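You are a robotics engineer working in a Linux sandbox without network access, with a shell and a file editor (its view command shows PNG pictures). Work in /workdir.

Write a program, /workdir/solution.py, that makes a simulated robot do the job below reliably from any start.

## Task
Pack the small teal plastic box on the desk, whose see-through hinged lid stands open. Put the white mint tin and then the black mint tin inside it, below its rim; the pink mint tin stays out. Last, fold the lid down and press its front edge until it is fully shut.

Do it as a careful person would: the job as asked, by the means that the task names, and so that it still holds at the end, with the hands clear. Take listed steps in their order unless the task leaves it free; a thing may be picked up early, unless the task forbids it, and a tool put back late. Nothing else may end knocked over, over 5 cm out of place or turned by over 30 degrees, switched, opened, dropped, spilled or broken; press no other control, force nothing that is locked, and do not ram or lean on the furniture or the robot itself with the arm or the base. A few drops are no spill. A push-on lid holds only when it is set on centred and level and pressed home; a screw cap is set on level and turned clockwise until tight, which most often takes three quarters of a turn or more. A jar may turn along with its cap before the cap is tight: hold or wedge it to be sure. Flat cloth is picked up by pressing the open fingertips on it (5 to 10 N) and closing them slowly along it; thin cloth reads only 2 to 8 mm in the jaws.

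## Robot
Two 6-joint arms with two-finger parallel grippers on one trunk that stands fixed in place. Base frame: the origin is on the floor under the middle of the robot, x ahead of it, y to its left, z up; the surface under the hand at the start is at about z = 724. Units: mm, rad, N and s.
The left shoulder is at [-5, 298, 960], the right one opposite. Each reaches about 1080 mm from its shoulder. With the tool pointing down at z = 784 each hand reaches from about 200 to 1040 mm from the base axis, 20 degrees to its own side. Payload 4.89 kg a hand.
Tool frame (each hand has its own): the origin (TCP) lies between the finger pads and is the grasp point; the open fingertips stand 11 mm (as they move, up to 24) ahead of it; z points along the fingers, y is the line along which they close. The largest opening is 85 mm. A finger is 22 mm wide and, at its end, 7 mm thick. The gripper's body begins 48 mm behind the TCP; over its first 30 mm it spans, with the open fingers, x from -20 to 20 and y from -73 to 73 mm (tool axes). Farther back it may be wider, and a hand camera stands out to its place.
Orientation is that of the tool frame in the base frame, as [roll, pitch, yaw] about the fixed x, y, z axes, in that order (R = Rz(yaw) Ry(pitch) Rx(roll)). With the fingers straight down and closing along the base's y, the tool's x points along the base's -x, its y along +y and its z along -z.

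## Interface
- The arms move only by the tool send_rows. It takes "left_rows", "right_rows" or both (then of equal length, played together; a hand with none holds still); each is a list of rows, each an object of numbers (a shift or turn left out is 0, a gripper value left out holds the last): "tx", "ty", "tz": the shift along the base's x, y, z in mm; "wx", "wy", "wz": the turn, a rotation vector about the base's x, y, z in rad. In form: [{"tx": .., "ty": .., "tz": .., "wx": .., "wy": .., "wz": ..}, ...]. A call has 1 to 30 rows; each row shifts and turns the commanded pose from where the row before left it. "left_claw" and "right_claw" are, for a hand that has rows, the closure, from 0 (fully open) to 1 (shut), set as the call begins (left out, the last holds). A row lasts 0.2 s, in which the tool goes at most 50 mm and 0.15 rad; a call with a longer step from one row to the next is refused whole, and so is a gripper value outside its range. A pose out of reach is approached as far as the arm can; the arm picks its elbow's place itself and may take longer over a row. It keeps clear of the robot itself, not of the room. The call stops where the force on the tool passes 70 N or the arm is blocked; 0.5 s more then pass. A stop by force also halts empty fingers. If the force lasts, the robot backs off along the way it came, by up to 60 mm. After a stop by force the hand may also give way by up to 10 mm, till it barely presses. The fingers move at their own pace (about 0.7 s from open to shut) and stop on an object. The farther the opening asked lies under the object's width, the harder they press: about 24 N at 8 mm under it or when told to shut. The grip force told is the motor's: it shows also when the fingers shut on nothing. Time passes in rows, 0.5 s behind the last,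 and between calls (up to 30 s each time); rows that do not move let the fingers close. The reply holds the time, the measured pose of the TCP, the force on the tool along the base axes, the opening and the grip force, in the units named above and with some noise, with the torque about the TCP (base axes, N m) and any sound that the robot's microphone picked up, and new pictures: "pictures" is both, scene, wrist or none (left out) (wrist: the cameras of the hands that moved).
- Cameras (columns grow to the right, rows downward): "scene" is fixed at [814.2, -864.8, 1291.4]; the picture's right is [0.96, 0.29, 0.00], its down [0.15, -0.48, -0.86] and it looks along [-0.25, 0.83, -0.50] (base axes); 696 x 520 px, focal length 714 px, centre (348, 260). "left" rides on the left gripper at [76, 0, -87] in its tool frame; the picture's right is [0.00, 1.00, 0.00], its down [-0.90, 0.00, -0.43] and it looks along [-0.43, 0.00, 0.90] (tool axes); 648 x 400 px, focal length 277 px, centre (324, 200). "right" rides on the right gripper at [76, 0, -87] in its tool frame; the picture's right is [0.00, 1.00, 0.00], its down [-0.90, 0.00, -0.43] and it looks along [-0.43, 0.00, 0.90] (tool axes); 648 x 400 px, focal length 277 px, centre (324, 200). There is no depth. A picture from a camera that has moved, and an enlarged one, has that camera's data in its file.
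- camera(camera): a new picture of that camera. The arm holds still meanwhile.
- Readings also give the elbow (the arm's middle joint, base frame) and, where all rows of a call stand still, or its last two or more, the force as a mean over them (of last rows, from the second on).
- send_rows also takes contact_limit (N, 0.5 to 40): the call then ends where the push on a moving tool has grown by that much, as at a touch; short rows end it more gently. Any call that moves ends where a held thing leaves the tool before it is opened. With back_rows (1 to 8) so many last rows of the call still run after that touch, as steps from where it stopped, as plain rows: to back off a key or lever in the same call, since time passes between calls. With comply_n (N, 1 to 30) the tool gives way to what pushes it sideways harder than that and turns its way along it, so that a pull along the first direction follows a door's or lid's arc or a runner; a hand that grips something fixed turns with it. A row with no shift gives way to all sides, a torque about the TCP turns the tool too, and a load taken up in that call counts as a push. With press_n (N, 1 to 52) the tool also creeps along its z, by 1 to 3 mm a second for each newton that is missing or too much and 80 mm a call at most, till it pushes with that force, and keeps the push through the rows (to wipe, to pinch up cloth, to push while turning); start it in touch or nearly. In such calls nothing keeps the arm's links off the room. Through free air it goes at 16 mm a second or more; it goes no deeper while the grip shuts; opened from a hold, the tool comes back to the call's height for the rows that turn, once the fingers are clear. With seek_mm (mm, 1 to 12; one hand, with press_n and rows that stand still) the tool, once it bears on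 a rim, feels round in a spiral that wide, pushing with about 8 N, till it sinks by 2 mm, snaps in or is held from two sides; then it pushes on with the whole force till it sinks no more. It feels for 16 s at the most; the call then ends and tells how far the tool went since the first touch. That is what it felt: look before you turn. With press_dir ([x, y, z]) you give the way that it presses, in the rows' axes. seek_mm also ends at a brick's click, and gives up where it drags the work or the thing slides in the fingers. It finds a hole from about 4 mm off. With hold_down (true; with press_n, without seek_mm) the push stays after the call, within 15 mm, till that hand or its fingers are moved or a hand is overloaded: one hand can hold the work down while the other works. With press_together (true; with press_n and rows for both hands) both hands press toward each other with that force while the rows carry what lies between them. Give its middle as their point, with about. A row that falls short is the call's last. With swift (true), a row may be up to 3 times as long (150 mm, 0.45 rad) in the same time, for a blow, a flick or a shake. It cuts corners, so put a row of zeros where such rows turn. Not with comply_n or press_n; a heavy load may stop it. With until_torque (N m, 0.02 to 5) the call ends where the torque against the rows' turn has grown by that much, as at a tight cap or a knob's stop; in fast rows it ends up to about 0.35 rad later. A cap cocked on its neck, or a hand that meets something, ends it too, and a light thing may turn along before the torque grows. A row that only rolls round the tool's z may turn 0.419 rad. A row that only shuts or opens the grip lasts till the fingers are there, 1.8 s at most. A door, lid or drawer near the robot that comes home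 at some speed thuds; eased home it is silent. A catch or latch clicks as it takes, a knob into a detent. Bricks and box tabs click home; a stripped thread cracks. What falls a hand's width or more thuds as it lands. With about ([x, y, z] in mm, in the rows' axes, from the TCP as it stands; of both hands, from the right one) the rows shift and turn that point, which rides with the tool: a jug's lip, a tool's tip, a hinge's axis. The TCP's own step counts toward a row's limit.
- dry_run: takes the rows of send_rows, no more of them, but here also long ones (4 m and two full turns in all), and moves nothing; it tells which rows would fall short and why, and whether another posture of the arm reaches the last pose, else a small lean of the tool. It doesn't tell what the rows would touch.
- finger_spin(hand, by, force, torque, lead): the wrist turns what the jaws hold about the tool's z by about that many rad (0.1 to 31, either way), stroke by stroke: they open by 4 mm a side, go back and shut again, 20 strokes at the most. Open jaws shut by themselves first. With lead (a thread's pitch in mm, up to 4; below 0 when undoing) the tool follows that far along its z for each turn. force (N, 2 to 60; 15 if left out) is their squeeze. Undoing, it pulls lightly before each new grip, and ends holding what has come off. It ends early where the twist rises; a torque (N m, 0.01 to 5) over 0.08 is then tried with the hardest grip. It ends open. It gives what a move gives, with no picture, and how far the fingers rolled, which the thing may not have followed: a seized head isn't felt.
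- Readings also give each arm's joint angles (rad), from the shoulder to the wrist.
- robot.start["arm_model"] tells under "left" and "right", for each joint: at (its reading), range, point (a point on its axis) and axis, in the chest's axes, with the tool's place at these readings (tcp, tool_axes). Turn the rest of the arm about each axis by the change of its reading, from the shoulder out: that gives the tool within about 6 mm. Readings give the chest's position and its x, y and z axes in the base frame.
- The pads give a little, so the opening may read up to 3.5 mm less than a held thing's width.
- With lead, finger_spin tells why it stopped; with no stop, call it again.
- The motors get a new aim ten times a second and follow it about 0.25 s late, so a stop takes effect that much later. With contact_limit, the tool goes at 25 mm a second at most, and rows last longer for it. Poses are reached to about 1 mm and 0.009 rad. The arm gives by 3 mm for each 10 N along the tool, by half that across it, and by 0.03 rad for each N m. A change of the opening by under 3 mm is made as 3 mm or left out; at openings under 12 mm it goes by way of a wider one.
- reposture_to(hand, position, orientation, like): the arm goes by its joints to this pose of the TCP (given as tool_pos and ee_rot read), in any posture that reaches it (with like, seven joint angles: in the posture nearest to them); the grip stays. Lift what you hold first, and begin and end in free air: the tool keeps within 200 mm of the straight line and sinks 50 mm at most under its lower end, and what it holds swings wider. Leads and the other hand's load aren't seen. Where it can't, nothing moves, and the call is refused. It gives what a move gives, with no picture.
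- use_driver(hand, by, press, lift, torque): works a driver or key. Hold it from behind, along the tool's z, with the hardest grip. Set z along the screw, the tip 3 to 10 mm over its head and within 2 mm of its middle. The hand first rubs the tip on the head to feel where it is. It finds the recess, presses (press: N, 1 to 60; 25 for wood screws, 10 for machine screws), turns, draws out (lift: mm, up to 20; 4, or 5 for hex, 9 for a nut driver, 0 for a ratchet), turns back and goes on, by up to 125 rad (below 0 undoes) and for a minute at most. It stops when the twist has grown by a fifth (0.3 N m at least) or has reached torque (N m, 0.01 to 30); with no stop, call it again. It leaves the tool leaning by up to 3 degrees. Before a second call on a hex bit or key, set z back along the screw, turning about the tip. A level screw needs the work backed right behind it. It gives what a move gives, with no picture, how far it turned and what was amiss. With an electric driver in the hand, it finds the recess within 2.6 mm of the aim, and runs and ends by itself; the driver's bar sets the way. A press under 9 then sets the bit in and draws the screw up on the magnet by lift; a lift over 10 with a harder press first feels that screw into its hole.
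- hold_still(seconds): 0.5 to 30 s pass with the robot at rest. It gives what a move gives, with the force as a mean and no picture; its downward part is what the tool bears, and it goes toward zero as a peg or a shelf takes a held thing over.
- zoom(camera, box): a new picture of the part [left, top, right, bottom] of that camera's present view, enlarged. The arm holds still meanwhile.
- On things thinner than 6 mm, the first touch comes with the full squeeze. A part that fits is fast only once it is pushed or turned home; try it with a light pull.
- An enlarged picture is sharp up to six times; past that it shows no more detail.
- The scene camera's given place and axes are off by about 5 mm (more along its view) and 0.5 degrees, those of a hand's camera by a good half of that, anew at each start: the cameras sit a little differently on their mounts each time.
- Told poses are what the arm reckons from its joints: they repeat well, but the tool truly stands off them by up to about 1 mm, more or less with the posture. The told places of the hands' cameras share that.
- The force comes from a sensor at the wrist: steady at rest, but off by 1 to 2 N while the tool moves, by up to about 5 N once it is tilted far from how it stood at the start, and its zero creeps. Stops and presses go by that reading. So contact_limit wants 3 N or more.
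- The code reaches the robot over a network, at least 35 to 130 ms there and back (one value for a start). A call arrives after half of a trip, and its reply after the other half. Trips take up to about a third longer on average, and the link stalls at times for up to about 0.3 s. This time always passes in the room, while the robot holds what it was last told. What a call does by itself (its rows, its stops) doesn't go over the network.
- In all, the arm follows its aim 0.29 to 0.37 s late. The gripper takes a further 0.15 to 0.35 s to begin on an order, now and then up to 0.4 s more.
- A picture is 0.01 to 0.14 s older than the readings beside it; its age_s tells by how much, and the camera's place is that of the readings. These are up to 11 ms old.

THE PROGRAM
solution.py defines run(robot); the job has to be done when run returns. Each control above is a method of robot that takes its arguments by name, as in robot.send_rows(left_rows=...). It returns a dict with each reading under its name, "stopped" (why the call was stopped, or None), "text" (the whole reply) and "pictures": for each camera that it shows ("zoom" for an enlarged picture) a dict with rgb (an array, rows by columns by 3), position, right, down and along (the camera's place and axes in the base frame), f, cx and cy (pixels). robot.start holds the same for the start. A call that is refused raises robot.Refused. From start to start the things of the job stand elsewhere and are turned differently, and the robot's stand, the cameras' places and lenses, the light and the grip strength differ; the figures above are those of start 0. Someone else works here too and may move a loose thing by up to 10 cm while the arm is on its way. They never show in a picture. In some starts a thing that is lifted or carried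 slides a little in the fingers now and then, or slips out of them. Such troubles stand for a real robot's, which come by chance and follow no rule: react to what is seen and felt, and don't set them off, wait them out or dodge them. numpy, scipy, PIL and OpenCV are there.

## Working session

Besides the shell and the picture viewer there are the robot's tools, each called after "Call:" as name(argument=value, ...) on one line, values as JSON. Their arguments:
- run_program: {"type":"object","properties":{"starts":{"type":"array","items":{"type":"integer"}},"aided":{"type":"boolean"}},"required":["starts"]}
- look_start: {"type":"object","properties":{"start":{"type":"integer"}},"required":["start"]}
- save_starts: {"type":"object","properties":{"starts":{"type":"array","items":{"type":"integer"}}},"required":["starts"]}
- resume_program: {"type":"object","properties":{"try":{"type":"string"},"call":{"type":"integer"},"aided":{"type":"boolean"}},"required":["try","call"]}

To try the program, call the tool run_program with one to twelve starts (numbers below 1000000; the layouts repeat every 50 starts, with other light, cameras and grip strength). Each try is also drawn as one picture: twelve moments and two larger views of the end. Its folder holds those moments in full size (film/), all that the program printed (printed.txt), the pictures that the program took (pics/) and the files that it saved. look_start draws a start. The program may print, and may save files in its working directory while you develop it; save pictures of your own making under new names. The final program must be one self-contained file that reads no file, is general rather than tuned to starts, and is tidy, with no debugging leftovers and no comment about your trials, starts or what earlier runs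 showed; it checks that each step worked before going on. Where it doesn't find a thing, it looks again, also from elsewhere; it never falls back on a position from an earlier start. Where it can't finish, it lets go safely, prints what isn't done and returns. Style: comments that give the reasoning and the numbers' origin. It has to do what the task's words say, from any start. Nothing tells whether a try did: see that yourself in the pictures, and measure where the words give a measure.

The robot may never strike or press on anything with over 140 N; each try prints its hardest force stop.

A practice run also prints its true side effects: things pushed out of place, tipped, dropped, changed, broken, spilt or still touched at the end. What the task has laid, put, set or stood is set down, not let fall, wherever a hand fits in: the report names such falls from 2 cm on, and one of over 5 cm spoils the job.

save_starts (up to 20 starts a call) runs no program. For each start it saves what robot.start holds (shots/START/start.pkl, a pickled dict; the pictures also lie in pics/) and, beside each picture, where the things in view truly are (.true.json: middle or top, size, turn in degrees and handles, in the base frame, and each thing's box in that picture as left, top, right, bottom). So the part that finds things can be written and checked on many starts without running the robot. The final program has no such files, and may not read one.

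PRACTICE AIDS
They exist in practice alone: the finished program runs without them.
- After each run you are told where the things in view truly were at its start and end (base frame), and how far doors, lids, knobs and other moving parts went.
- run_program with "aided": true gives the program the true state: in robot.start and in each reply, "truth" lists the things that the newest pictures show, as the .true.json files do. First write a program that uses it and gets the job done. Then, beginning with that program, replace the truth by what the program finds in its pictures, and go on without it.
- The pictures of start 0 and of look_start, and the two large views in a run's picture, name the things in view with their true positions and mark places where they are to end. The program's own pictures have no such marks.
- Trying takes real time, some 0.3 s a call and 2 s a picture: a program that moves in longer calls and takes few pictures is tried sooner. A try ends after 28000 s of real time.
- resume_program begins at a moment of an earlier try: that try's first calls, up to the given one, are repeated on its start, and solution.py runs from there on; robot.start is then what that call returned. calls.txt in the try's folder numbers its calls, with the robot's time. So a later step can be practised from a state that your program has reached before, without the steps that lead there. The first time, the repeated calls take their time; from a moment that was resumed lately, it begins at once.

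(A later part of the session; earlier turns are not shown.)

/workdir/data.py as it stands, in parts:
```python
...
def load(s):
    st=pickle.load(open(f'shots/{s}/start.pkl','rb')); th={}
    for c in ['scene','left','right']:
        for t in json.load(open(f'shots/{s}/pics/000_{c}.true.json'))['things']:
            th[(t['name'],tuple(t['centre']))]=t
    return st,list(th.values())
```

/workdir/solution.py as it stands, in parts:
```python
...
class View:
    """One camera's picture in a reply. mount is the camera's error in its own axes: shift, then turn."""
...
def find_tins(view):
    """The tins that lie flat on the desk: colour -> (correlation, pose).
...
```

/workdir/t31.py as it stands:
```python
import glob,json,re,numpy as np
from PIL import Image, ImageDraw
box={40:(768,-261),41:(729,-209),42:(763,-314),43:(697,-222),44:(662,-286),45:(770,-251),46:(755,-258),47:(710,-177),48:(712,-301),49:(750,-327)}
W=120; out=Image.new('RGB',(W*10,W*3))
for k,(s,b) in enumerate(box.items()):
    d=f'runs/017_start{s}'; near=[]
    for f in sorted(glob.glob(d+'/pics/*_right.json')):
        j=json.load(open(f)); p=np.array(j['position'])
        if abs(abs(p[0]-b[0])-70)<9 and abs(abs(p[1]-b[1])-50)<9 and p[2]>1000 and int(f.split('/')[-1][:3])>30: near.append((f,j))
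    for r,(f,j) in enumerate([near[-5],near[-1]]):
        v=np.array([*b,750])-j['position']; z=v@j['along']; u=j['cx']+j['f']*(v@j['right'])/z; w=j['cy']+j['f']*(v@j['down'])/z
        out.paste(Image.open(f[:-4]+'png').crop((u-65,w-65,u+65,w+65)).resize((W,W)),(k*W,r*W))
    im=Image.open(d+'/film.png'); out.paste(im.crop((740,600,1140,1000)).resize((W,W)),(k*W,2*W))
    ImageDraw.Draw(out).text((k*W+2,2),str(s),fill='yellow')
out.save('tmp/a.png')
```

View /workdir/tmp/a.png

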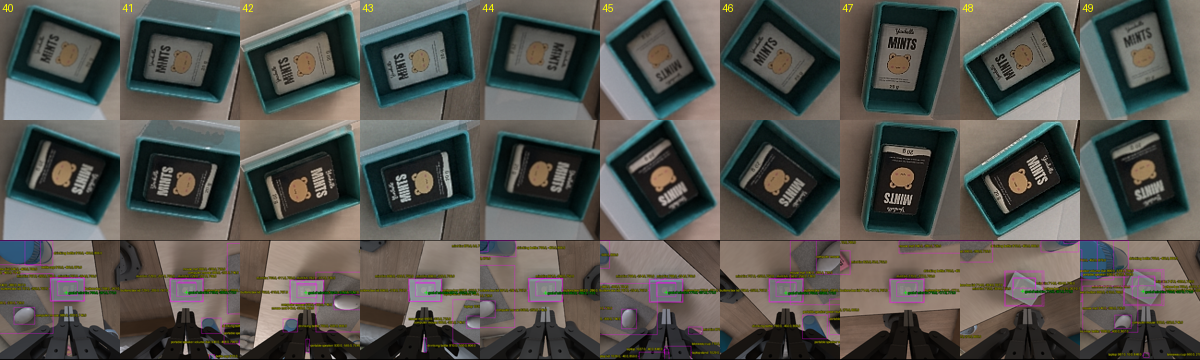

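Call:
run_program(starts=[1100,2201,3302,4404,5506,6607,7708,8810,9912,1213,2321,3431])

```text
start 1100: the program ran to its end; ended at 146 s after 76 calls; force stops 0; side effects: none; picture: runs/018_start1100/film.png
truly, at the start (base frame, mm): mint tin middle [690.0, -30.0, 732.0], turned -54.0 degrees; buttons box middle [674.0, -328.0, 745.0], turned 14.0 degrees; mint tin middle [784.0, -150.0, 732.0], turned -148.0 degrees; buttons box lid middle [663.0, -284.0, 808.0], turned to 100.0 degrees (shut 0.0, open 110.0); cup lid middle [660.0, 220.0, 894.0], turned 180.0 degrees; takeaway cup middle [660.0, 220.0, 805.0], turned 180.0 degrees; bottle cap middle [760.0, -500.0, 876.0], turned 180.0 degrees; drinking bottle middle [760.0, -500.0, 806.0], turned 180.0 degrees; mint tin middle [820.0, 0.0, 732.0], turned -160.0 degrees; small card box middle [770.0, 250.0, 767.0], turned -150.0 degrees
truly, at the end (base frame, mm): mint tin middle [675.0, -332.0, 736.0], turned -76.0 degrees; buttons box middle [674.0, -328.0, 745.0], turned 14.0 degrees; mint tin middle [675.0, -332.0, 750.0], turned -76.0 degrees; buttons box lid middle [675.0, -332.0, 767.0], turned to -0.0 degrees (shut 0.0, open 110.0); drinking bottle middle [760.0, -500.0, 806.0], turned 180.0 degrees; computer mouse middle [930.0, -300.0, 746.0], turned -160.0 degrees; portable speaker volume dial middle [890.0, -568.0, 796.0], turned to 0.0 degrees (shut 0.0, open 180.0); mouse mat middle [940.0, -330.0, 726.0], turned -176.0 degrees; cup lid middle [660.0, 220.0, 894.0], turned 180.0 degrees; portable speaker middle [930.0, -565.0, 754.0], turned -175.0 degrees; takeaway cup middle [660.0, 220.0, 805.0], turned 180.0 degrees; mint tin middle [820.0, 0.0, 732.0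], turned -160.0 degrees; laptop lid middle [986.0, -40.0, 859.0], turned to -0.0 degrees (shut 0.0, open 115.0); laptop middle [987.0, -40.0, 848.0], turned -90.0 degrees
truly, parts that move: buttons box lid turns from 0 (shut) to 110 (open) degrees: 100 at the start, 0 to 100 on the way, -0 at the end; portable speaker volume dial turns from 0 (shut) to 180 (open) degrees: 0 at the start, 0 to 0 on the way, 0 at the end; laptop lid turns from 0 (shut) to 115 (open) degrees: -0 at the start, -0 to -0 on the way, -0 at the end; hair clip jaw turns from 0 (shut) to 30 (open) degrees: -0 at the start, -0 to -0 on the way, -0 at the end; desk lamp power button slides from 0 (shut) to 2 (open) mm: -0 at the start, -0 to -0 on the way, -0 at the end; portable speaker power button slides from 0 (shut) to 2 (open) mm: -0 at the start, -0 to -0 on the way, -0 at the end
Done: both tins are in the box and its lid is shut.

start 2201: the program ran to its end; ended at 219 s after 113 calls; force stops 0; side effects: none; picture: runs/018_start2201/film.png
truly, at the start (base frame, mm): mint tin middle [770.0, -140.0, 732.0], turned 56.0 degrees; buttons box middle [637.0, -379.0, 745.0], turned 11.0 degrees; mint tin middle [678.0, -226.0, 732.0], turned 19.0 degrees; buttons box lid middle [629.0, -335.0, 808.0], turned to 100.0 degrees (shut 0.0, open 110.0); cup lid middle [660.0, 220.0, 894.0], turned 180.0 degrees; bottle cap middle [760.0, -500.0, 876.0], turned 180.0 degrees; takeaway cup middle [660.0, 220.0, 805.0], turned 180.0 degrees; drinking bottle middle [760.0, -500.0, 806.0], turned 180.0 degrees; hair clip jaw middle [751.0, -680.0, 732.0], turned to -0.0 degrees (shut 0.0, open 30.0); hair clip middle [750.0, -680.0, 728.0], turned 180.0 degrees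; kettle lid middle [815.0, 611.0, 830.0], turned to -0.0 degrees (shut 0.0, open 85.0)
truly, at the end (base frame, mm): mint tin middle [637.0, -382.0, 736.0], turned 101.0 degrees; buttons box middle [637.0, -379.0, 745.0], turned 11.0 degrees; mint tin middle [637.0, -384.0, 750.0], turned -79.0 degrees; buttons box lid middle [637.0, -383.0, 767.0], turned to -0.0 degrees (shut 0.0, open 110.0); bottle cap middle [760.0, -500.0, 876.0], turned 180.0 degrees; drinking bottle middle [760.0, -500.0, 806.0], turned 180.0 degrees; cup lid middle [660.0, 220.0, 894.0], turned 180.0 degrees; computer mouse middle [930.0, -300.0, 746.0], turned -160.0 degrees; hair clip jaw middle [751.0, -680.0, 732.0], turned to -0.0 degrees (shut 0.0, open 30.0); hair clip middle [750.0, -680.0, 728.0], turned 180.0 degrees; mouse mat middle [940.0, -330.0, 726.0], turned -176.0 degrees; takeaway cup middle [660.0, 220.0, 805.0], turned 180.0 degrees
truly, parts that move: buttons box lid turns from 0 (shut) to 110 (open) degrees: 100 at the start, -0 to 100 on the way, -0 at the end; hair clip jaw turns from 0 (shut) to 30 (open) degrees: -0 at the start, -0 to -0 on the way, -0 at the end; kettle lid turns from 0 (shut) to 85 (open) degrees: -0 at the start, -0 to -0 on the way, -0 at the end; portable speaker power button slides from 0 (shut) to 2 (open) mm: -0 at the start, -0 to -0 on the way, -0 at the end; laptop lid turns from 0 (shut) to 115 (open) degrees: -0 at the start, -0 to -0 on the way, -0 at the end; desk lamp head turns from 0 (shut) to 60 (open) degrees: 48 at the start, 48 to 48 on the way, 48 at the end; desk lamp power button slides from 0 (shut) to 2 (open) mm: -0 at the start, -0 to -0 on the way, -0 at the end; portable speaker volume dial turns from 0 (shut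) to 180 (open) degrees: 0 at the start, 0 to 0 on the way, 0 at the end
Trying again: stopped in row 7 (right hand): the held thing left the tool; the commanded pose is now the measured one
Trying again: stopped in row 26 (right hand): the held thing left the tool; the commanded pose is now the measured one
Done: both tins are in the box and its lid is shut.

start 3302: the program ran to its end; ended at 171 s after 89 calls; force stops 0; side effects: none; picture: runs/018_start3302/film.png
truly, at the start (base frame, mm): mint tin middle [757.0, 1.0, 732.0], turned 50.0 degrees; buttons box middle [626.0, -240.0, 745.0], turned -92.0 degrees; mint tin middle [645.0, -29.0, 732.0], turned -29.0 degrees; buttons box lid middle [671.0, -242.0, 808.0], turned to 100.0 degrees (shut 0.0, open 110.0); cup lid middle [660.0, 320.0, 894.0], turned 180.0 degrees; takeaway cup middle [660.0, 320.0, 805.0], turned 180.0 degrees; mint tin middle [820.0, 100.0, 732.0], turned -160.0 degrees; bottle cap middle [760.0, -400.0, 876.0], turned 180.0 degrees; laptop lid middle [986.0, 60.0, 859.0], turned to -0.0 degrees (shut 0.0, open 115.0); laptop middle [987.0, 60.0, 848.0], turned -90.0 degrees; small card box middle [770.0, 350.0, 767.0], turned -150.0 degrees; laptop stand middle [979.0, 60.0, 789.0], turned -90.0 degrees; desk lamp head middle [950.0, 335.0, 1045.0], turned to 48.0 degrees (shut 0.0, open 60.0); drinking bottle middle [760.0, -400.0, 806.0], turned 180.0 degrees
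truly, at the end (base frame, mm): mint tin middle [622.0, -240.0, 736.0], turned -2.0 degrees; buttons box middle [626.0, -241.0, 745.0], turned -92.0 degrees; mint tin middle [623.0, -240.0, 750.0], turned -2.0 degrees; buttons box lid middle [622.0, -241.0, 767.0], turned to -0.0 degrees (shut 0.0, open 110.0); bottle cap middle [760.0, -400.0, 876.0], turned 180.0 degrees; drinking bottle middle [760.0, -400.0, 806.0], turned 180.0 degrees; cup lid middle [660.0, 320.0, 894.0], turned 180.0 degrees; takeaway cup middle [660.0, 320.0, 805.0], turned 180.0 degrees; computer mouse middle [930.0, -200.0, 746.0], turned -160.0 degrees; mouse mat middle [940.0, -230.0, 726.0], turned -176.0 degrees; hair clip jaw middle [750.0, -580.0, 732.0], turned to -0.0 degrees (shut 0.0, open 30.0); hair clip middle [750.0, -580.0, 728.0], turned 180.0 degrees; portable speaker middle [930.0, -465.0, 754.0], turned -175.0 degrees
truly, parts that move: buttons box lid turns from 0 (shut) to 110 (open) degrees: 100 at the start, -0 to 100 on the way, -0 at the end; laptop lid turns from 0 (shut) to 115 (open) degrees: -0 at the start, -0 to -0 on the way, -0 at the end; desk lamp head turns from 0 (shut) to 60 (open) degrees: 48 at the start, 48 to 48 on the way, 48 at the end; portable speaker volume dial turns from 0 (shut) to 180 (open) degrees: 0 at the start, 0 to 0 on the way, 0 at the end; portable speaker power button slides from 0 (shut) to 2 (open) mm: -0 at the start, -0 to -0 on the way, -0 at the end; hair clip jaw turns from 0 (shut) to 30 (open) degrees: -0 at the start, -0 to -0 on the way, -0 at the end; desk lamp power button slides from 0 (shut) to 2 (open) mm: -0 at the start, -0 to -0 on the way, -0 at the end
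Trying again: the hand met something on its way down to the white tin
Done: both tins are in the box and its lid is shut.

start 4404: the program ran to its end; ended at 217 s after 110 calls; force stops 0; side effects: none; picture: runs/018_start4404/film.png
truly, at the start (base frame, mm): mint tin middle [703.0, 171.0, 732.0], turned 74.0 degrees; buttons box middle [716.0, -59.0, 745.0], turned -86.0 degrees; mint tin middle [639.0, 59.0, 732.0], turned -50.0 degrees; buttons box lid middle [761.0, -56.0, 808.0], turned to 100.0 degrees (shut 0.0, open 110.0); cup lid middle [660.0, 320.0, 894.0], turned 180.0 degrees; takeaway cup middle [660.0, 320.0, 805.0], turned 180.0 degrees; bottle cap middle [760.0, -400.0, 876.0], turned 180.0 degrees; small card box middle [770.0, 350.0, 767.0], turned -150.0 degrees; drinking bottle middle [760.0, -400.0, 806.0], turned 180.0 degrees; mint tin middle [820.0, 100.0, 732.0], turned -160.0 degrees; desk lamp head middle [950.0, 335.0, 1045.0], turned to 48.0 degrees (shut 0.0, open 60.0)
truly, at the end (base frame, mm): mint tin middle [713.0, -59.0, 736.0], turned 3.0 degrees; buttons box middle [716.0, -58.0, 745.0], turned -86.0 degrees; mint tin middle [713.0, -58.0, 750.0], turned 3.0 degrees; buttons box lid middle [712.0, -59.0, 767.0], turned to -0.0 degrees (shut 0.0, open 110.0); mint tin middle [820.0, 100.0, 732.0], turned -160.0 degrees; cup lid middle [660.0, 320.0, 894.0], turned 180.0 degrees; laptop lid middle [986.0, 60.0, 859.0], turned to -0.0 degrees (shut 0.0, open 115.0); laptop middle [987.0, 60.0, 848.0], turned -90.0 degrees; laptop stand middle [979.0, 60.0, 789.0], turned -90.0 degrees; computer mouse middle [930.0, -200.0, 746.0], turned -160.0 degrees; bottle cap middle [760.0, -400.0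, 876.0], turned 180.0 degrees; takeaway cup middle [660.0, 320.0, 805.0], turned 180.0 degrees; mouse mat middle [940.0, -230.0, 726.0], turned -176.0 degrees; drinking bottle middle [760.0, -400.0, 806.0], turned 180.0 degrees
truly, parts that move: buttons box lid turns from 0 (shut) to 110 (open) degrees: 100 at the start, -0 to 100 on the way, -0 at the end; desk lamp head turns from 0 (shut) to 60 (open) degrees: 48 at the start, 48 to 48 on the way, 48 at the end; portable speaker volume dial turns from 0 (shut) to 180 (open) degrees: 0 at the start, 0 to 0 on the way, 0 at the end; hair clip jaw turns from 0 (shut) to 30 (open) degrees: -0 at the start, -0 to -0 on the way, -0 at the end; portable speaker power button slides from 0 (shut) to 2 (open) mm: -0 at the start, -0 to -0 on the way, -0 at the end; laptop lid turns from 0 (shut) to 115 (open) degrees: -0 at the start, -0 to -0 on the way, -0 at the end; desk lamp power button slides from 0 (shut) to 2 (open) mm: -0 at the start, -0 to -0 on the way, -0 at the end
Trying again: the hand met something on its way down to the white tin
Done: both tins are in the box and its lid is shut.

start 5506: the program ran to its end; ended at 144 s after 75 calls; force stops 0; side effects: none; picture: runs/018_start5506/film.png
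truly, at the start (base frame, mm): mint tin middle [716.0, 145.0, 732.0], turned 37.0 degrees; buttons box middle [714.0, -83.0, 745.0], turned -18.0 degrees; mint tin middle [629.0, 109.0, 732.0], turned -6.0 degrees; buttons box lid middle [728.0, -40.0, 808.0], turned to 100.0 degrees (shut 0.0, open 110.0); cup lid middle [660.0, 320.0, 894.0], turned 180.0 degrees; takeaway cup middle [660.0, 320.0, 805.0], turned 180.0 degrees; small card box middle [770.0, 350.0, 767.0], turned -150.0 degrees; desk lamp head middle [949.0, 335.0, 1045.0], turned to 48.0 degrees (shut 0.0, open 60.0); bottle cap middle [760.0, -400.0, 876.0], turned 180.0 degrees; drinking bottle middle [760.0, -400.0, 806.0], turned 180.0 degrees; desk lamp power button middle [935.0, 335.0, 746.0], slid to -0.0 (shut 0.0, open 2.0); mint tin middle [820.0, 100.0, 732.0], turned -160.0 degrees; desk lamp middle [980.0, 335.0, 912.0], turned -90.0 degrees; laptop lid middle [986.0, 60.0, 859.0], turned to -0.0 degrees (shut 0.0, open 115.0); laptop middle [987.0, 60.0, 848.0], turned -90.0 degrees; laptop stand middle [979.0, 60.0, 789.0], turned -90.0 degrees
truly, at the end (base frame, mm): mint tin middle [712.0, -86.0, 736.0], turned 72.0 degrees; buttons box middle [714.0, -83.0, 745.0], turned -18.0 degrees; mint tin middle [712.0, -86.0, 750.0], turned 71.0 degrees; buttons box lid middle [713.0, -87.0, 767.0], turned to -0.0 degrees (shut 0.0, open 110.0); cup lid middle [660.0, 320.0, 894.0], turned 180.0 degrees; computer mouse middle [930.0, -200.0, 746.0], turned -160.0 degrees; mint tin middle [820.0, 100.0, 732.0], turned -160.0 degrees; laptop lid middle [986.0, 60.0, 859.0], turned to -0.0 degrees (shut 0.0, open 115.0); laptop middle [987.0, 60.0, 848.0], turned -90.0 degrees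; laptop stand middle [979.0, 60.0, 789.0], turned -90.0 degrees; mouse mat middle [940.0, -230.0, 726.0], turned -176.0 degrees; takeaway cup middle [660.0, 320.0, 805.0], turned 180.0 degrees
truly, parts that move: buttons box lid turns from 0 (shut) to 110 (open) degrees: 100 at the start, -0 to 100 on the way, -0 at the end; desk lamp head turns from 0 (shut) to 60 (open) degrees: 48 at the start, 48 to 48 on the way, 48 at the end; desk lamp power button slides from 0 (shut) to 2 (open) mm: -0 at the start, -0 to -0 on the way, -0 at the end; laptop lid turns from 0 (shut) to 115 (open) degrees: -0 at the start, -0 to -0 on the way, -0 at the end; portable speaker volume dial turns from 0 (shut) to 180 (open) degrees: 0 at the start, 0 to 0 on the way, 0 at the end; hair clip jaw turns from 0 (shut) to 30 (open) degrees: -0 at the start, -0 to -0 on the way, -0 at the end; portable speaker power button slides from 0 (shut) to 2 (open) mm: -0 at the start, -0 to -0 on the way, -0 at the end
Done: both tins are in the box and its lid is shut.

start 6607: the program ran to its end; ended at 184 s after 91 calls; force stops 0; side effects: none; picture: runs/018_start6607/film.png
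truly, at the start (base frame, mm): mint tin middle [639.0, 175.0, 732.0], turned 77.0 degrees; buttons box middle [741.0, -184.0, 745.0], turned -105.0 degrees; mint tin middle [638.0, 21.0, 732.0], turned -62.0 degrees; buttons box lid middle [784.0, -196.0, 808.0], turned to 100.0 degrees (shut 0.0, open 110.0); bottle cap middle [760.0, -400.0, 876.0], turned 180.0 degrees; cup lid middle [660.0, 320.0, 894.0], turned 180.0 degrees; drinking bottle middle [760.0, -400.0, 806.0], turned 180.0 degrees; takeaway cup middle [660.0, 320.0, 805.0], turned 180.0 degrees; portable speaker volume dial middle [890.0, -468.0, 796.0], turned to 0.0 degrees (shut 0.0, open 180.0); hair clip jaw middle [751.0, -580.0, 732.0], turned to -0.0 degrees (shut 0.0, open 30.0); small card box middle [770.0, 350.0, 767.0], turned -150.0 degrees; mint tin middle [820.0, 100.0, 732.0], turned -160.0 degrees
truly, at the end (base frame, mm): mint tin middle [739.0, -182.0, 736.0], turned 165.0 degrees; buttons box middle [741.0, -183.0, 745.0], turned -105.0 degrees; mint tin middle [738.0, -182.0, 750.0], turned -15.0 degrees; buttons box lid middle [737.0, -182.0, 767.0], turned to -0.0 degrees (shut 0.0, open 110.0); bottle cap middle [760.0, -400.0, 876.0], turned 180.0 degrees; drinking bottle middle [760.0, -400.0, 806.0], turned 180.0 degrees; computer mouse middle [930.0, -200.0, 746.0], turned -160.0 degrees; cup lid middle [660.0, 320.0, 894.0], turned 180.0 degrees; mouse mat middle [940.0, -230.0, 726.0], turned -176.0 degrees; mint tin middle [820.0, 100.0, 732.0], turned -160.0 degrees; laptop lid middle [986.0, 60.0, 859.0], turned to -0.0 degrees (shut 0.0, open 115.0); takeaway cup middle [660.0, 320.0, 805.0], turned 180.0 degrees; portable speaker volume dial middle [890.0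, -468.0, 796.0], turned to 0.0 degrees (shut 0.0, open 180.0); laptop middle [987.0, 60.0, 848.0], turned -90.0 degrees; laptop stand middle [979.0, 60.0, 789.0], turned -90.0 degrees; portable speaker middle [930.0, -465.0, 754.0], turned -175.0 degrees
truly, parts that move: buttons box lid turns from 0 (shut) to 110 (open) degrees: 100 at the start, -0 to 100 on the way, -0 at the end; portable speaker volume dial turns from 0 (shut) to 180 (open) degrees: 0 at the start, 0 to 0 on the way, 0 at the end; hair clip jaw turns from 0 (shut) to 30 (open) degrees: -0 at the start, -0 to -0 on the way, -0 at the end; portable speaker power button slides from 0 (shut) to 2 (open) mm: -0 at the start, -0 to -0 on the way, -0 at the end; laptop lid turns from 0 (shut) to 115 (open) degrees: -0 at the start, -0 to -0 on the way, -0 at the end; desk lamp head turns from 0 (shut) to 60 (open) degrees: 48 at the start, 48 to 48 on the way, 48 at the end; desk lamp power button slides from 0 (shut) to 2 (open) mm: -0 at the start, -0 to -0 on the way, -0 at the end
Trying again: the white tin lies elsewhere than thought
Done: both tins are in the box and its lid is shut.

start 7708: the program ran to its end; ended at 144 s after 76 calls; force stops 0; side effects: none; picture: runs/018_start7708/film.png
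truly, at the start (base frame, mm): mint tin middle [723.0, 136.0, 732.0], turned 18.0 degrees; buttons box middle [760.0, -160.0, 745.0], turned -42.0 degrees; mint tin middle [631.0, 11.0, 732.0], turned -126.0 degrees; buttons box lid middle [790.0, -127.0, 808.0], turned to 100.0 degrees (shut 0.0, open 110.0); cup lid middle [660.0, 270.0, 894.0], turned 180.0 degrees; bottle cap middle [760.0, -450.0, 876.0], turned 180.0 degrees; drinking bottle middle [760.0, -450.0, 806.0], turned 180.0 degrees; takeaway cup middle [660.0, 270.0, 805.0], turned 180.0 degrees; small card box middle [770.0, 300.0, 767.0], turned -150.0 degrees; portable speaker volume dial middle [890.0, -519.0, 796.0], turned to 0.0 degrees (shut 0.0, open 180.0); hair clip jaw middle [750.0, -630.0, 732.0], turned to -0.0 degrees (shut 0.0, open 30.0); hair clip middle [750.0, -630.0, 728.0], turned 180.0 degrees; desk lamp head middle [950.0, 285.0, 1045.0], turned to 48.0 degrees (shut 0.0, open 60.0); computer mouse middle [930.0, -250.0, 746.0], turned -160.0 degrees; mint tin middle [820.0, 50.0, 732.0], turned -160.0 degrees; portable speaker middle [930.0, -515.0, 754.0], turned -175.0 degrees
truly, at the end (base frame, mm): mint tin middle [757.0, -163.0, 736.0], turned 48.0 degrees; buttons box middle [760.0, -160.0, 745.0], turned -42.0 degrees; mint tin middle [757.0, -163.0, 750.0], turned -132.0 degrees; buttons box lid middle [757.0, -163.0, 767.0], turned to -0.0 degrees (shut 0.0, open 110.0); bottle cap middle [760.0, -450.0, 876.0], turned 180.0 degrees; computer mouse middle [930.0, -250.0, 746.0], turned -160.0 degrees; drinking bottle middle [760.0, -450.0, 806.0], turned 180.0 degrees; mouse mat middle [940.0, -280.0, 726.0], turned -176.0 degrees; laptop lid middle [986.0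, 10.0, 859.0], turned to -0.0 degrees (shut 0.0, open 115.0); laptop middle [987.0, 10.0, 848.0], turned -90.0 degrees; mint tin middle [820.0, 50.0, 732.0], turned -160.0 degrees; laptop stand middle [979.0, 10.0, 789.0], turned -90.0 degrees; cup lid middle [660.0, 270.0, 894.0], turned 180.0 degrees; takeaway cup middle [660.0, 270.0, 805.0], turned 180.0 degrees; portable speaker volume dial middle [890.0, -519.0, 796.0], turned to 0.0 degrees (shut 0.0, open 180.0); portable speaker middle [930.0, -515.0, 754.0], turned -175.0 degrees
truly, parts that move: buttons box lid turns from 0 (shut) to 110 (open) degrees: 100 at the start, -0 to 100 on the way, -0 at the end; portable speaker volume dial turns from 0 (shut) to 180 (open) degrees: 0 at the start, 0 to 0 on the way, 0 at the end; hair clip jaw turns from 0 (shut) to 30 (open) degrees: -0 at the start, -0 to -0 on the way, -0 at the end; desk lamp head turns from 0 (shut) to 60 (open) degrees: 48 at the start, 48 to 48 on the way, 48 at the end; portable speaker power button slides from 0 (shut) to 2 (open) mm: -0 at the start, -0 to -0 on the way, -0 at the end; laptop lid turns from 0 (shut) to 115 (open) degrees: -0 at the start, -0 to -0 on the way, -0 at the end; desk lamp power button slides from 0 (shut) to 2 (open) mm: -0 at the start, -0 to -0 on the way, -0 at the end
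Done: both tins are in the box and its lid is shut.

start 8810: the program ran to its end; ended at 142 s after 75 calls; force stops 0; side effects: none; picture: runs/018_start8810/film.png
truly, at the start (base frame, mm): mint tin middle [709.0, 114.0, 732.0], turned 50.0 degrees; buttons box middle [757.0, -249.0, 745.0], turned -165.0 degrees; mint tin middle [723.0, 27.0, 732.0], turned 104.0 degrees; buttons box lid middle [768.0, -293.0, 808.0], turned to 100.0 degrees (shut 0.0, open 110.0); bottle cap middle [810.0, -450.0, 876.0], turned 180.0 degrees; cup lid middle [710.0, 270.0, 894.0], turned 180.0 degrees; drinking bottle middle [810.0, -450.0, 806.0], turned 180.0 degrees; takeaway cup middle [710.0, 270.0, 805.0], turned 180.0 degrees; hair clip jaw middle [801.0, -630.0, 732.0], turned to -0.0 degrees (shut 0.0, open 30.0); hair clip middle [800.0, -630.0, 728.0], turned 180.0 degrees; portable speaker volume dial middle [940.0, -518.0, 796.0], turned to 0.0 degrees (shut 0.0, open 180.0); small card box middle [820.0, 300.0, 767.0], turned -150.0 degrees; mint tin middle [870.0, 50.0, 732.0], turned -160.0 degrees; portable speaker middle [980.0, -515.0, 754.0], turned -175.0 degrees
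truly, at the end (base frame, mm): mint tin middle [757.0, -245.0, 736.0], turned -75.0 degrees; buttons box middle [758.0, -249.0, 745.0], turned -165.0 degrees; mint tin middle [757.0, -245.0, 750.0], turned 105.0 degrees; buttons box lid middle [757.0, -245.0, 767.0], turned to -0.0 degrees (shut 0.0, open 110.0); bottle cap middle [810.0, -450.0, 876.0], turned 180.0 degrees; drinking bottle middle [810.0, -450.0, 806.0], turned 180.0 degrees; computer mouse middle [980.0, -250.0, 746.0], turned -160.0 degrees; mouse mat middle [990.0, -280.0, 726.0], turned -176.0 degrees; mint tin middle [870.0, 50.0, 732.0], turned -160.0 degrees; cup lid middle [710.0, 270.0, 894.0], turned 180.0 degrees; laptop lid middle [1036.0, 10.0, 859.0], turned to -0.0 degrees (shut 0.0, open 115.0); laptop middle [1037.0, 10.0, 848.0], turned -90.0 degrees; laptop stand middle [1029.0, 10.0, 789.0], turned -90.0 degrees; portable speaker middle [980.0, -515.0, 754.0], turned -175.0 degrees; takeaway cup middle [710.0, 270.0, 805.0], turned 180.0 degrees
truly, parts that move: buttons box lid turns from 0 (shut) to 110 (open) degrees: 100 at the start, -0 to 100 on the way, -0 at the end; hair clip jaw turns from 0 (shut) to 30 (open) degrees: -0 at the start, -0 to -0 on the way, -0 at the end; portable speaker volume dial turns from 0 (shut) to 180 (open) degrees: 0 at the start, 0 to 0 on the way, 0 at the end; portable speaker power button slides from 0 (shut) to 2 (open) mm: -0 at the start, -0 to -0 on the way, -0 at the end; laptop lid turns from 0 (shut) to 115 (open) degrees: -0 at the start, -0 to -0 on the way, -0 at the end; desk lamp power button slides from 0 (shut) to 2 (open) mm: -0 at the start, -0 to -0 on the way, -0 at the end
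Done: both tins are in the box and its lid is shut.

start 9912: the program ran to its end; ended at 141 s after 75 calls; force stops 0; side effects: none; picture: runs/018_start9912/film.png
truly, at the start (base frame, mm): mint tin middle [693.0, 190.0, 732.0], turned 29.0 degrees; buttons box middle [732.0, -121.0, 745.0], turned -158.0 degrees; mint tin middle [804.0, -9.0, 732.0], turned 27.0 degrees; buttons box lid middle [749.0, -163.0, 808.0], turned to 100.0 degrees (shut 0.0, open 110.0); cup lid middle [710.0, 320.0, 894.0], turned 180.0 degrees; bottle cap middle [810.0, -400.0, 876.0], turned 180.0 degrees; takeaway cup middle [710.0, 320.0, 805.0], turned 180.0 degrees; drinking bottle middle [810.0, -400.0, 806.0], turned 180.0 degrees; desk lamp head middle [1000.0, 335.0, 1045.0], turned to 48.0 degrees (shut 0.0, open 60.0); small card box middle [820.0, 350.0, 767.0], turned -150.0 degrees; mint tin middle [870.0, 100.0, 732.0], turned -160.0 degrees; portable speaker volume dial middle [940.0, -469.0, 796.0], turned to 0.0 degrees (shut 0.0, open 180.0); hair clip jaw middle [800.0, -580.0, 732.0], turned to -0.0 degrees (shut 0.0, open 30.0); hair clip middle [800.0, -580.0, 728.0], turned 180.0 degrees; laptop lid middle [1036.0, 60.0, 859.0], turned to -0.0 degrees (shut 0.0, open 115.0)
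truly, at the end (base frame, mm): mint tin middle [731.0, -119.0, 736.0], turned -68.0 degrees; buttons box middle [732.0, -121.0, 745.0], turned -158.0 degrees; mint tin middle [730.0, -118.0, 750.0], turned -68.0 degrees; buttons box lid middle [731.0, -117.0, 767.0], turned to -0.0 degrees (shut 0.0, open 110.0); bottle cap middle [810.0, -400.0, 876.0], turned 180.0 degrees; mint tin middle [870.0, 100.0, 732.0], turned -160.0 degrees; computer mouse middle [980.0, -200.0, 746.0], turned -160.0 degrees; drinking bottle middle [810.0, -400.0, 806.0], turned 180.0 degrees; cup lid middle [710.0, 320.0, 894.0], turned 180.0 degrees; laptop lid middle [1036.0, 60.0, 859.0], turned to -0.0 degrees (shut 0.0, open 115.0); laptop middle [1037.0, 60.0, 848.0], turned -90.0 degrees; laptop stand middle [1029.0, 60.0, 789.0], turned -90.0 degrees; mouse mat middle [990.0, -230.0, 726.0], turned -176.0 degrees; takeaway cup middle [710.0, 320.0, 805.0], turned 180.0 degrees
truly, parts that move: buttons box lid turns from 0 (shut) to 110 (open) degrees: 100 at the start, -0 to 100 on the way, -0 at the end; desk lamp head turns from 0 (shut) to 60 (open) degrees: 48 at the start, 48 to 48 on the way, 48 at the end; portable speaker volume dial turns from 0 (shut) to 180 (open) degrees: 0 at the start, 0 to 0 on the way, 0 at the end; hair clip jaw turns from 0 (shut) to 30 (open) degrees: -0 at the start, -0 to -0 on the way, -0 at the end; laptop lid turns from 0 (shut) to 115 (open) degrees: -0 at the start, -0 to -0 on the way, -0 at the end; portable speaker power button slides from 0 (shut) to 2 (open) mm: -0 at the start, -0 to -0 on the way, -0 at the end; desk lamp power button slides from 0 (shut) to 2 (open) mm: -0 at the start, -0 to -0 on the way, -0 at the end
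Done: both tins are in the box and its lid is shut.

start 1213: the program ran to its end; ended at 153 s after 75 calls; force stops 0; side effects: none; picture: runs/018_start1213/film.png
truly, at the start (base frame, mm): mint tin middle [668.0, -18.0, 732.0], turned 37.0 degrees; buttons box middle [770.0, -315.0, 745.0], turned 97.0 degrees; mint tin middle [793.0, -178.0, 732.0], turned 166.0 degrees; buttons box lid middle [725.0, -321.0, 808.0], turned to 100.0 degrees (shut 0.0, open 110.0); bottle cap middle [760.0, -450.0, 876.0], turned 180.0 degrees; drinking bottle middle [760.0, -450.0, 806.0], turned 180.0 degrees; cup lid middle [660.0, 270.0, 894.0], turned 180.0 degrees; takeaway cup middle [660.0, 270.0, 805.0], turned 180.0 degrees; mint tin middle [820.0, 50.0, 732.0], turned -160.0 degrees; portable speaker volume dial middle [890.0, -518.0, 796.0], turned to 0.0 degrees (shut 0.0, open 180.0); small card box middle [770.0, 300.0, 767.0], turned -150.0 degrees; laptop lid middle [986.0, 10.0, 859.0], turned to -0.0 degrees (shut 0.0, open 115.0); laptop middle [987.0, 10.0, 848.0], turned -90.0 degrees; laptop stand middle [979.0, 10.0, 789.0], turned -90.0 degrees; portable speaker middle [930.0, -515.0, 754.0], turned -175.0 degrees
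truly, at the end (base frame, mm): mint tin middle [774.0, -313.0, 736.0], turned 8.0 degrees; buttons box middle [770.0, -314.0, 745.0], turned 98.0 degrees; mint tin middle [774.0, -313.0, 750.0], turned 9.0 degrees; buttons box lid middle [774.0, -314.0, 767.0], turned to -0.0 degrees (shut 0.0, open 110.0); bottle cap middle [760.0, -450.0, 876.0], turned 180.0 degrees; drinking bottle middle [760.0, -450.0, 806.0], turned 180.0 degrees; computer mouse middle [930.0, -250.0, 746.0], turned -160.0 degrees; mouse mat middle [940.0, -280.0, 726.0], turned -176.0 degrees; portable speaker volume dial middle [890.0, -518.0, 796.0], turned to 0.0 degrees (shut 0.0, open 180.0); portable speaker middle [930.0, -515.0, 754.0], turned -175.0 degrees; portable speaker power button middle [990.0, -510.0, 786.0], slid to -0.0 (shut 0.0, open 2.0); cup lid middle [660.0, 270.0, 894.0], turned 180.0 degrees; lens rinse bottle middle [1090.0, -430.0, 807.0], turned -100.0 degrees; laptop lid middle [986.0, 10.0, 859.0], turned to -0.0 degrees (shut 0.0, open 115.0); hair clip jaw middle [751.0, -630.0, 732.0], turned to -0.0 degrees (shut 0.0, open 30.0); takeaway cup middle [660.0, 270.0, 805.0], turned 180.0 degrees
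truly, parts that move: buttons box lid turns from 0 (shut) to 110 (open) degrees: 100 at the start, -0 to 100 on the way, -0 at the end; portable speaker volume dial turns from 0 (shut) to 180 (open) degrees: 0 at the start, 0 to 0 on the way, 0 at the end; laptop lid turns from 0 (shut) to 115 (open) degrees: -0 at the start, -0 to -0 on the way, -0 at the end; portable speaker power button slides from 0 (shut) to 2 (open) mm: -0 at the start, -0 to -0 on the way, -0 at the end; hair clip jaw turns from 0 (shut) to 30 (open) degrees: -0 at the start, -0 to -0 on the way, -0 at the end; desk lamp head turns from 0 (shut) to 60 (open) degrees: 48 at the start, 48 to 48 on the way, 48 at the end
Done: both tins are in the box and its lid is shut.

start 2321: the program ran to its end; ended at 173 s after 92 calls; force stops 0; side effects: none; picture: runs/018_start2321/film.png
truly, at the start (base frame, mm): mint tin middle [664.0, 138.0, 732.0], turned -38.0 degrees; buttons box middle [714.0, -169.0, 745.0], turned -135.0 degrees; mint tin middle [635.0, 33.0, 732.0], turned 126.0 degrees; buttons box lid middle [746.0, -201.0, 808.0], turned to 100.0 degrees (shut 0.0, open 110.0); cup lid middle [660.0, 320.0, 894.0], turned 180.0 degrees; bottle cap middle [760.0, -400.0, 876.0], turned 180.0 degrees; takeaway cup middle [660.0, 320.0, 805.0], turned 180.0 degrees; desk lamp head middle [949.0, 335.0, 1045.0], turned to 48.0 degrees (shut 0.0, open 60.0); drinking bottle middle [760.0, -400.0, 806.0], turned 180.0 degrees; small card box middle [770.0, 350.0, 767.0], turned -150.0 degrees; mint tin middle [820.0, 100.0, 732.0], turned -160.0 degrees; portable speaker volume dial middle [890.0, -468.0, 796.0], turned to 0.0 degrees (shut 0.0, open 180.0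); laptop lid middle [986.0, 60.0, 859.0], turned to -0.0 degrees (shut 0.0, open 115.0); desk lamp power button middle [935.0, 335.0, 746.0], slid to -0.0 (shut 0.0, open 2.0); laptop middle [987.0, 60.0, 848.0], turned -90.0 degrees; laptop stand middle [979.0, 60.0, 789.0], turned -90.0 degrees
truly, at the end (base frame, mm): mint tin middle [712.0, -167.0, 736.0], turned -45.0 degrees; buttons box middle [714.0, -169.0, 745.0], turned -135.0 degrees; mint tin middle [712.0, -166.0, 750.0], turned 135.0 degrees; buttons box lid middle [711.0, -166.0, 767.0], turned to -0.0 degrees (shut 0.0, open 110.0); bottle cap middle [760.0, -400.0, 876.0], turned 180.0 degrees; drinking bottle middle [760.0, -400.0, 806.0], turned 180.0 degrees; computer mouse middle [930.0, -200.0, 746.0], turned -160.0 degrees; cup lid middle [660.0, 320.0, 894.0], turned 180.0 degrees; mouse mat middle [940.0, -230.0, 726.0], turned -176.0 degrees; mint tin middle [820.0, 100.0, 732.0], turned -160.0 degrees; takeaway cup middle [660.0, 320.0, 805.0], turned 180.0 degrees; laptop lid middle [986.0, 60.0, 859.0], turned to -0.0 degrees (shut 0.0, open 115.0); laptop middle [987.0, 60.0, 848.0], turned -90.0 degrees; laptop stand middle [979.0, 60.0, 789.0], turned -90.0 degrees; portable speaker middle [930.0, -465.0, 754.0], turned -175.0 degrees
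truly, parts that move: buttons box lid turns from 0 (shut) to 110 (open) degrees: 100 at the start, -0 to 100 on the way, -0 at the end; desk lamp head turns from 0 (shut) to 60 (open) degrees: 48 at the start, 48 to 48 on the way, 48 at the end; portable speaker volume dial turns from 0 (shut) to 180 (open) degrees: 0 at the start, 0 to 0 on the way, 0 at the end; laptop lid turns from 0 (shut) to 115 (open) degrees: -0 at the start, -0 to -0 on the way, -0 at the end; desk lamp power button slides from 0 (shut) to 2 (open) mm: -0 at the start, -0 to -0 on the way, -0 at the end; portable speaker power button slides from 0 (shut) to 2 (open) mm: -0 at the start, -0 to -0 on the way, -0 at the end; hair clip jaw turns from 0 (shut) to 30 (open) degrees: -0 at the start, -0 to -0 on the way, -0 at the end
Trying again: stopped in row 23 (right hand): the held thing left the tool; the commanded pose is now the measured one
Done: both tins are in the box and its lid is shut.

start 3431: the program ran to its end; ended at 231 s after 117 calls; force stops 0; side effects: none; picture: runs/018_start3431/film.png
truly, at the start (base frame, mm): mint tin middle [644.0, 80.0, 732.0], turned 70.0 degrees; buttons box middle [791.0, -180.0, 745.0], turned 93.0 degrees; mint tin middle [694.0, -201.0, 732.0], turned 75.0 degrees; buttons box lid middle [746.0, -182.0, 808.0], turned to 100.0 degrees (shut 0.0, open 110.0); cup lid middle [660.0, 270.0, 894.0], turned 180.0 degrees; takeaway cup middle [660.0, 270.0, 805.0], turned 180.0 degrees; bottle cap middle [760.0, -450.0, 876.0], turned 180.0 degrees; drinking bottle middle [760.0, -450.0, 806.0], turned 180.0 degrees; small card box middle [770.0, 300.0, 767.0], turned -150.0 degrees; mint tin middle [820.0, 50.0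, 732.0], turned -160.0 degrees; desk lamp head middle [949.0, 285.0, 1045.0], turned to 48.0 degrees (shut 0.0, open 60.0); laptop lid middle [986.0, 10.0, 859.0], turned to -0.0 degrees (shut 0.0, open 115.0); laptop middle [987.0, 10.0, 848.0], turned -90.0 degrees; laptop stand middle [979.0, 10.0, 789.0], turned -90.0 degrees; desk lamp power button middle [935.0, 285.0, 746.0], slid to -0.0 (shut 0.0, open 2.0); computer mouse middle [930.0, -250.0, 746.0], turned -160.0 degrees
truly, at the end (base frame, mm): mint tin middle [794.0, -181.0, 736.0], turned -178.0 degrees; buttons box middle [791.0, -181.0, 745.0], turned 93.0 degrees; mint tin middle [795.0, -181.0, 750.0], turned -178.0 degrees; buttons box lid middle [795.0, -180.0, 767.0], turned to -0.0 degrees (shut 0.0, open 110.0); computer mouse middle [930.0, -250.0, 746.0], turned -160.0 degrees; laptop lid middle [986.0, 10.0, 859.0], turned to -0.0 degrees (shut 0.0, open 115.0); mouse mat middle [940.0, -280.0, 726.0], turned -176.0 degrees; laptop middle [987.0, 10.0, 848.0], turned -90.0 degrees; laptop stand middle [979.0, 10.0, 789.0], turned -90.0 degrees; mint tin middle [820.0, 50.0, 732.0], turned -160.0 degrees; cup lid middle [660.0, 270.0, 894.0], turned 180.0 degrees; takeaway cup middle [660.0, 270.0, 805.0], turned 180.0 degrees; lens rinse bottle middle [1090.0, -430.0, 807.0], turned -100.0 degrees
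truly, parts that move: buttons box lid turns from 0 (shut) to 110 (open) degrees: 100 at the start, -0 to 100 on the way, -0 at the end; desk lamp head turns from 0 (shut) to 60 (open) degrees: 48 at the start, 48 to 48 on the way, 48 at the end; laptop lid turns from 0 (shut) to 115 (open) degrees: -0 at the start, -0 to -0 on the way, -0 at the end; desk lamp power button slides from 0 (shut) to 2 (open) mm: -0 at the start, -0 to -0 on the way, -0 at the end; portable speaker power button slides from 0 (shut) to 2 (open) mm: -0 at the start, -0 to -0 on the way, -0 at the end; hair clip jaw turns from 0 (shut) to 30 (open) degrees: -0 at the start, -0 to -0 on the way, -0 at the end; portable speaker volume dial turns from 0 (shut) to 180 (open) degrees: 0 at the start, 0 to 0 on the way, 0 at the end
Trying again: stopped in row 13 (right hand): the held thing left the tool; the commanded pose is now the measured one
Done: both tins are in the box and its lid is shut.
```

```bash
cd /workdir && sed -e 's/^box=.*/box={1100:(674,-328),2201:(637,-379),3302:(626,-241),4404:(716,-58),5506:(714,-83),6607:(741,-183),7708:(760,-160),8810:(758,-249),9912:(732,-121),1213:(770,-314),2321:(714,-169),3431:(791,-181)}/; s/W=120/W=90/; s/W\*10/W*12/; s/017_/018_/' t31.py > t32.py && python3 t32.py && cat > t33.py <<'EOF'
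import glob,json,numpy as np
from PIL import Image
from solution import *
for d in ['018_start3302','018_start4404','017_start41','017_start42','017_start45','018_start6607','017_start46','017_start48','018_start2201','018_start2321','018_start3431']:
    last={}; out=[]
    for f in sorted(glob.glob(f'runs/{d}/pics/*_right.json')):
        j=json.load(open(f)); j['rgb']=np.array(Image.open(f[:-4]+'png').convert('RGB'))
        if j['position'][2]<1000 or f.split('/')[-1][:3]=='000': continue
        for c,(m,p) in find_tins(View({'pictures':{'right':j}},'right',np.zeros(6))).items():
            if c!='pink' and m>0.8 and (c not in last or np.hypot(*(p-last[c])[:2])>18): out.append(f"{f.split('/')[-1][:3]}:{c[0]}({p[0]:.0f},{p[1]:.0f})"); last[c]=p
    print(d,*out)
EOF
python3 t33.py; md5sum solution.py runs/018_start3431/solution.py
```

```text
018_start3302 006:w(764,1) 006:b(651,-28) 035:w(741,47) 066:w(619,-245) 094:b(615,-248) 099:b(630,-233)
018_start4404 009:w(701,173) 009:b(636,61) 036:w(787,180) 066:w(655,-185) 093:w(714,-57) 119:b(709,-59)
017_start41 006:w(808,5) 016:b(826,-93) 037:w(780,70) 068:w(729,-210) 097:b(724,-213)
017_start42 006:b(682,-109) 009:w(693,87) 038:w(694,149) 064:w(688,-14) 093:w(763,-317) 119:b(760,-318)
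017_start45 006:w(708,-56) 009:b(804,89) 046:w(768,-257) 069:b(717,107) 098:b(765,-260)
018_start6607 009:b(632,26) 009:w(632,184) 039:w(682,111) 069:w(743,-184) 097:b(737,-185)
017_start46 006:b(658,-80) 009:w(734,87) 041:w(713,78) 069:w(755,-256) 099:b(752,-257)
017_start48 009:w(745,114) 016:b(863,-102) 049:w(716,-306) 074:b(769,-109) 097:b(833,-302) 124:b(711,-310)
018_start2201 006:w(767,-140) 006:b(675,-225) 039:w(708,-76) 070:w(638,-381) 095:b(647,-479) 122:b(635,-384)
018_start2321 009:b(638,27) 011:w(666,136) 041:w(732,39) 071:w(711,-166) 099:b(708,-168)
018_start3431 006:b(694,-202) 009:w(643,79) 043:w(773,-297) 073:w(791,-183) 096:b(669,-284) 125:b(789,-185)
0289b3b9df45ec141799223f3af01c84  solution.py
0289b3b9df45ec141799223f3af01c84  runs/018_start3431/solution.py
```

View /workdir/tmp/a.png

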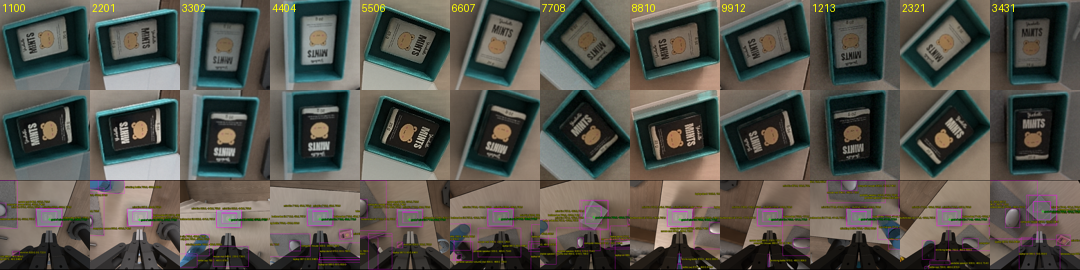

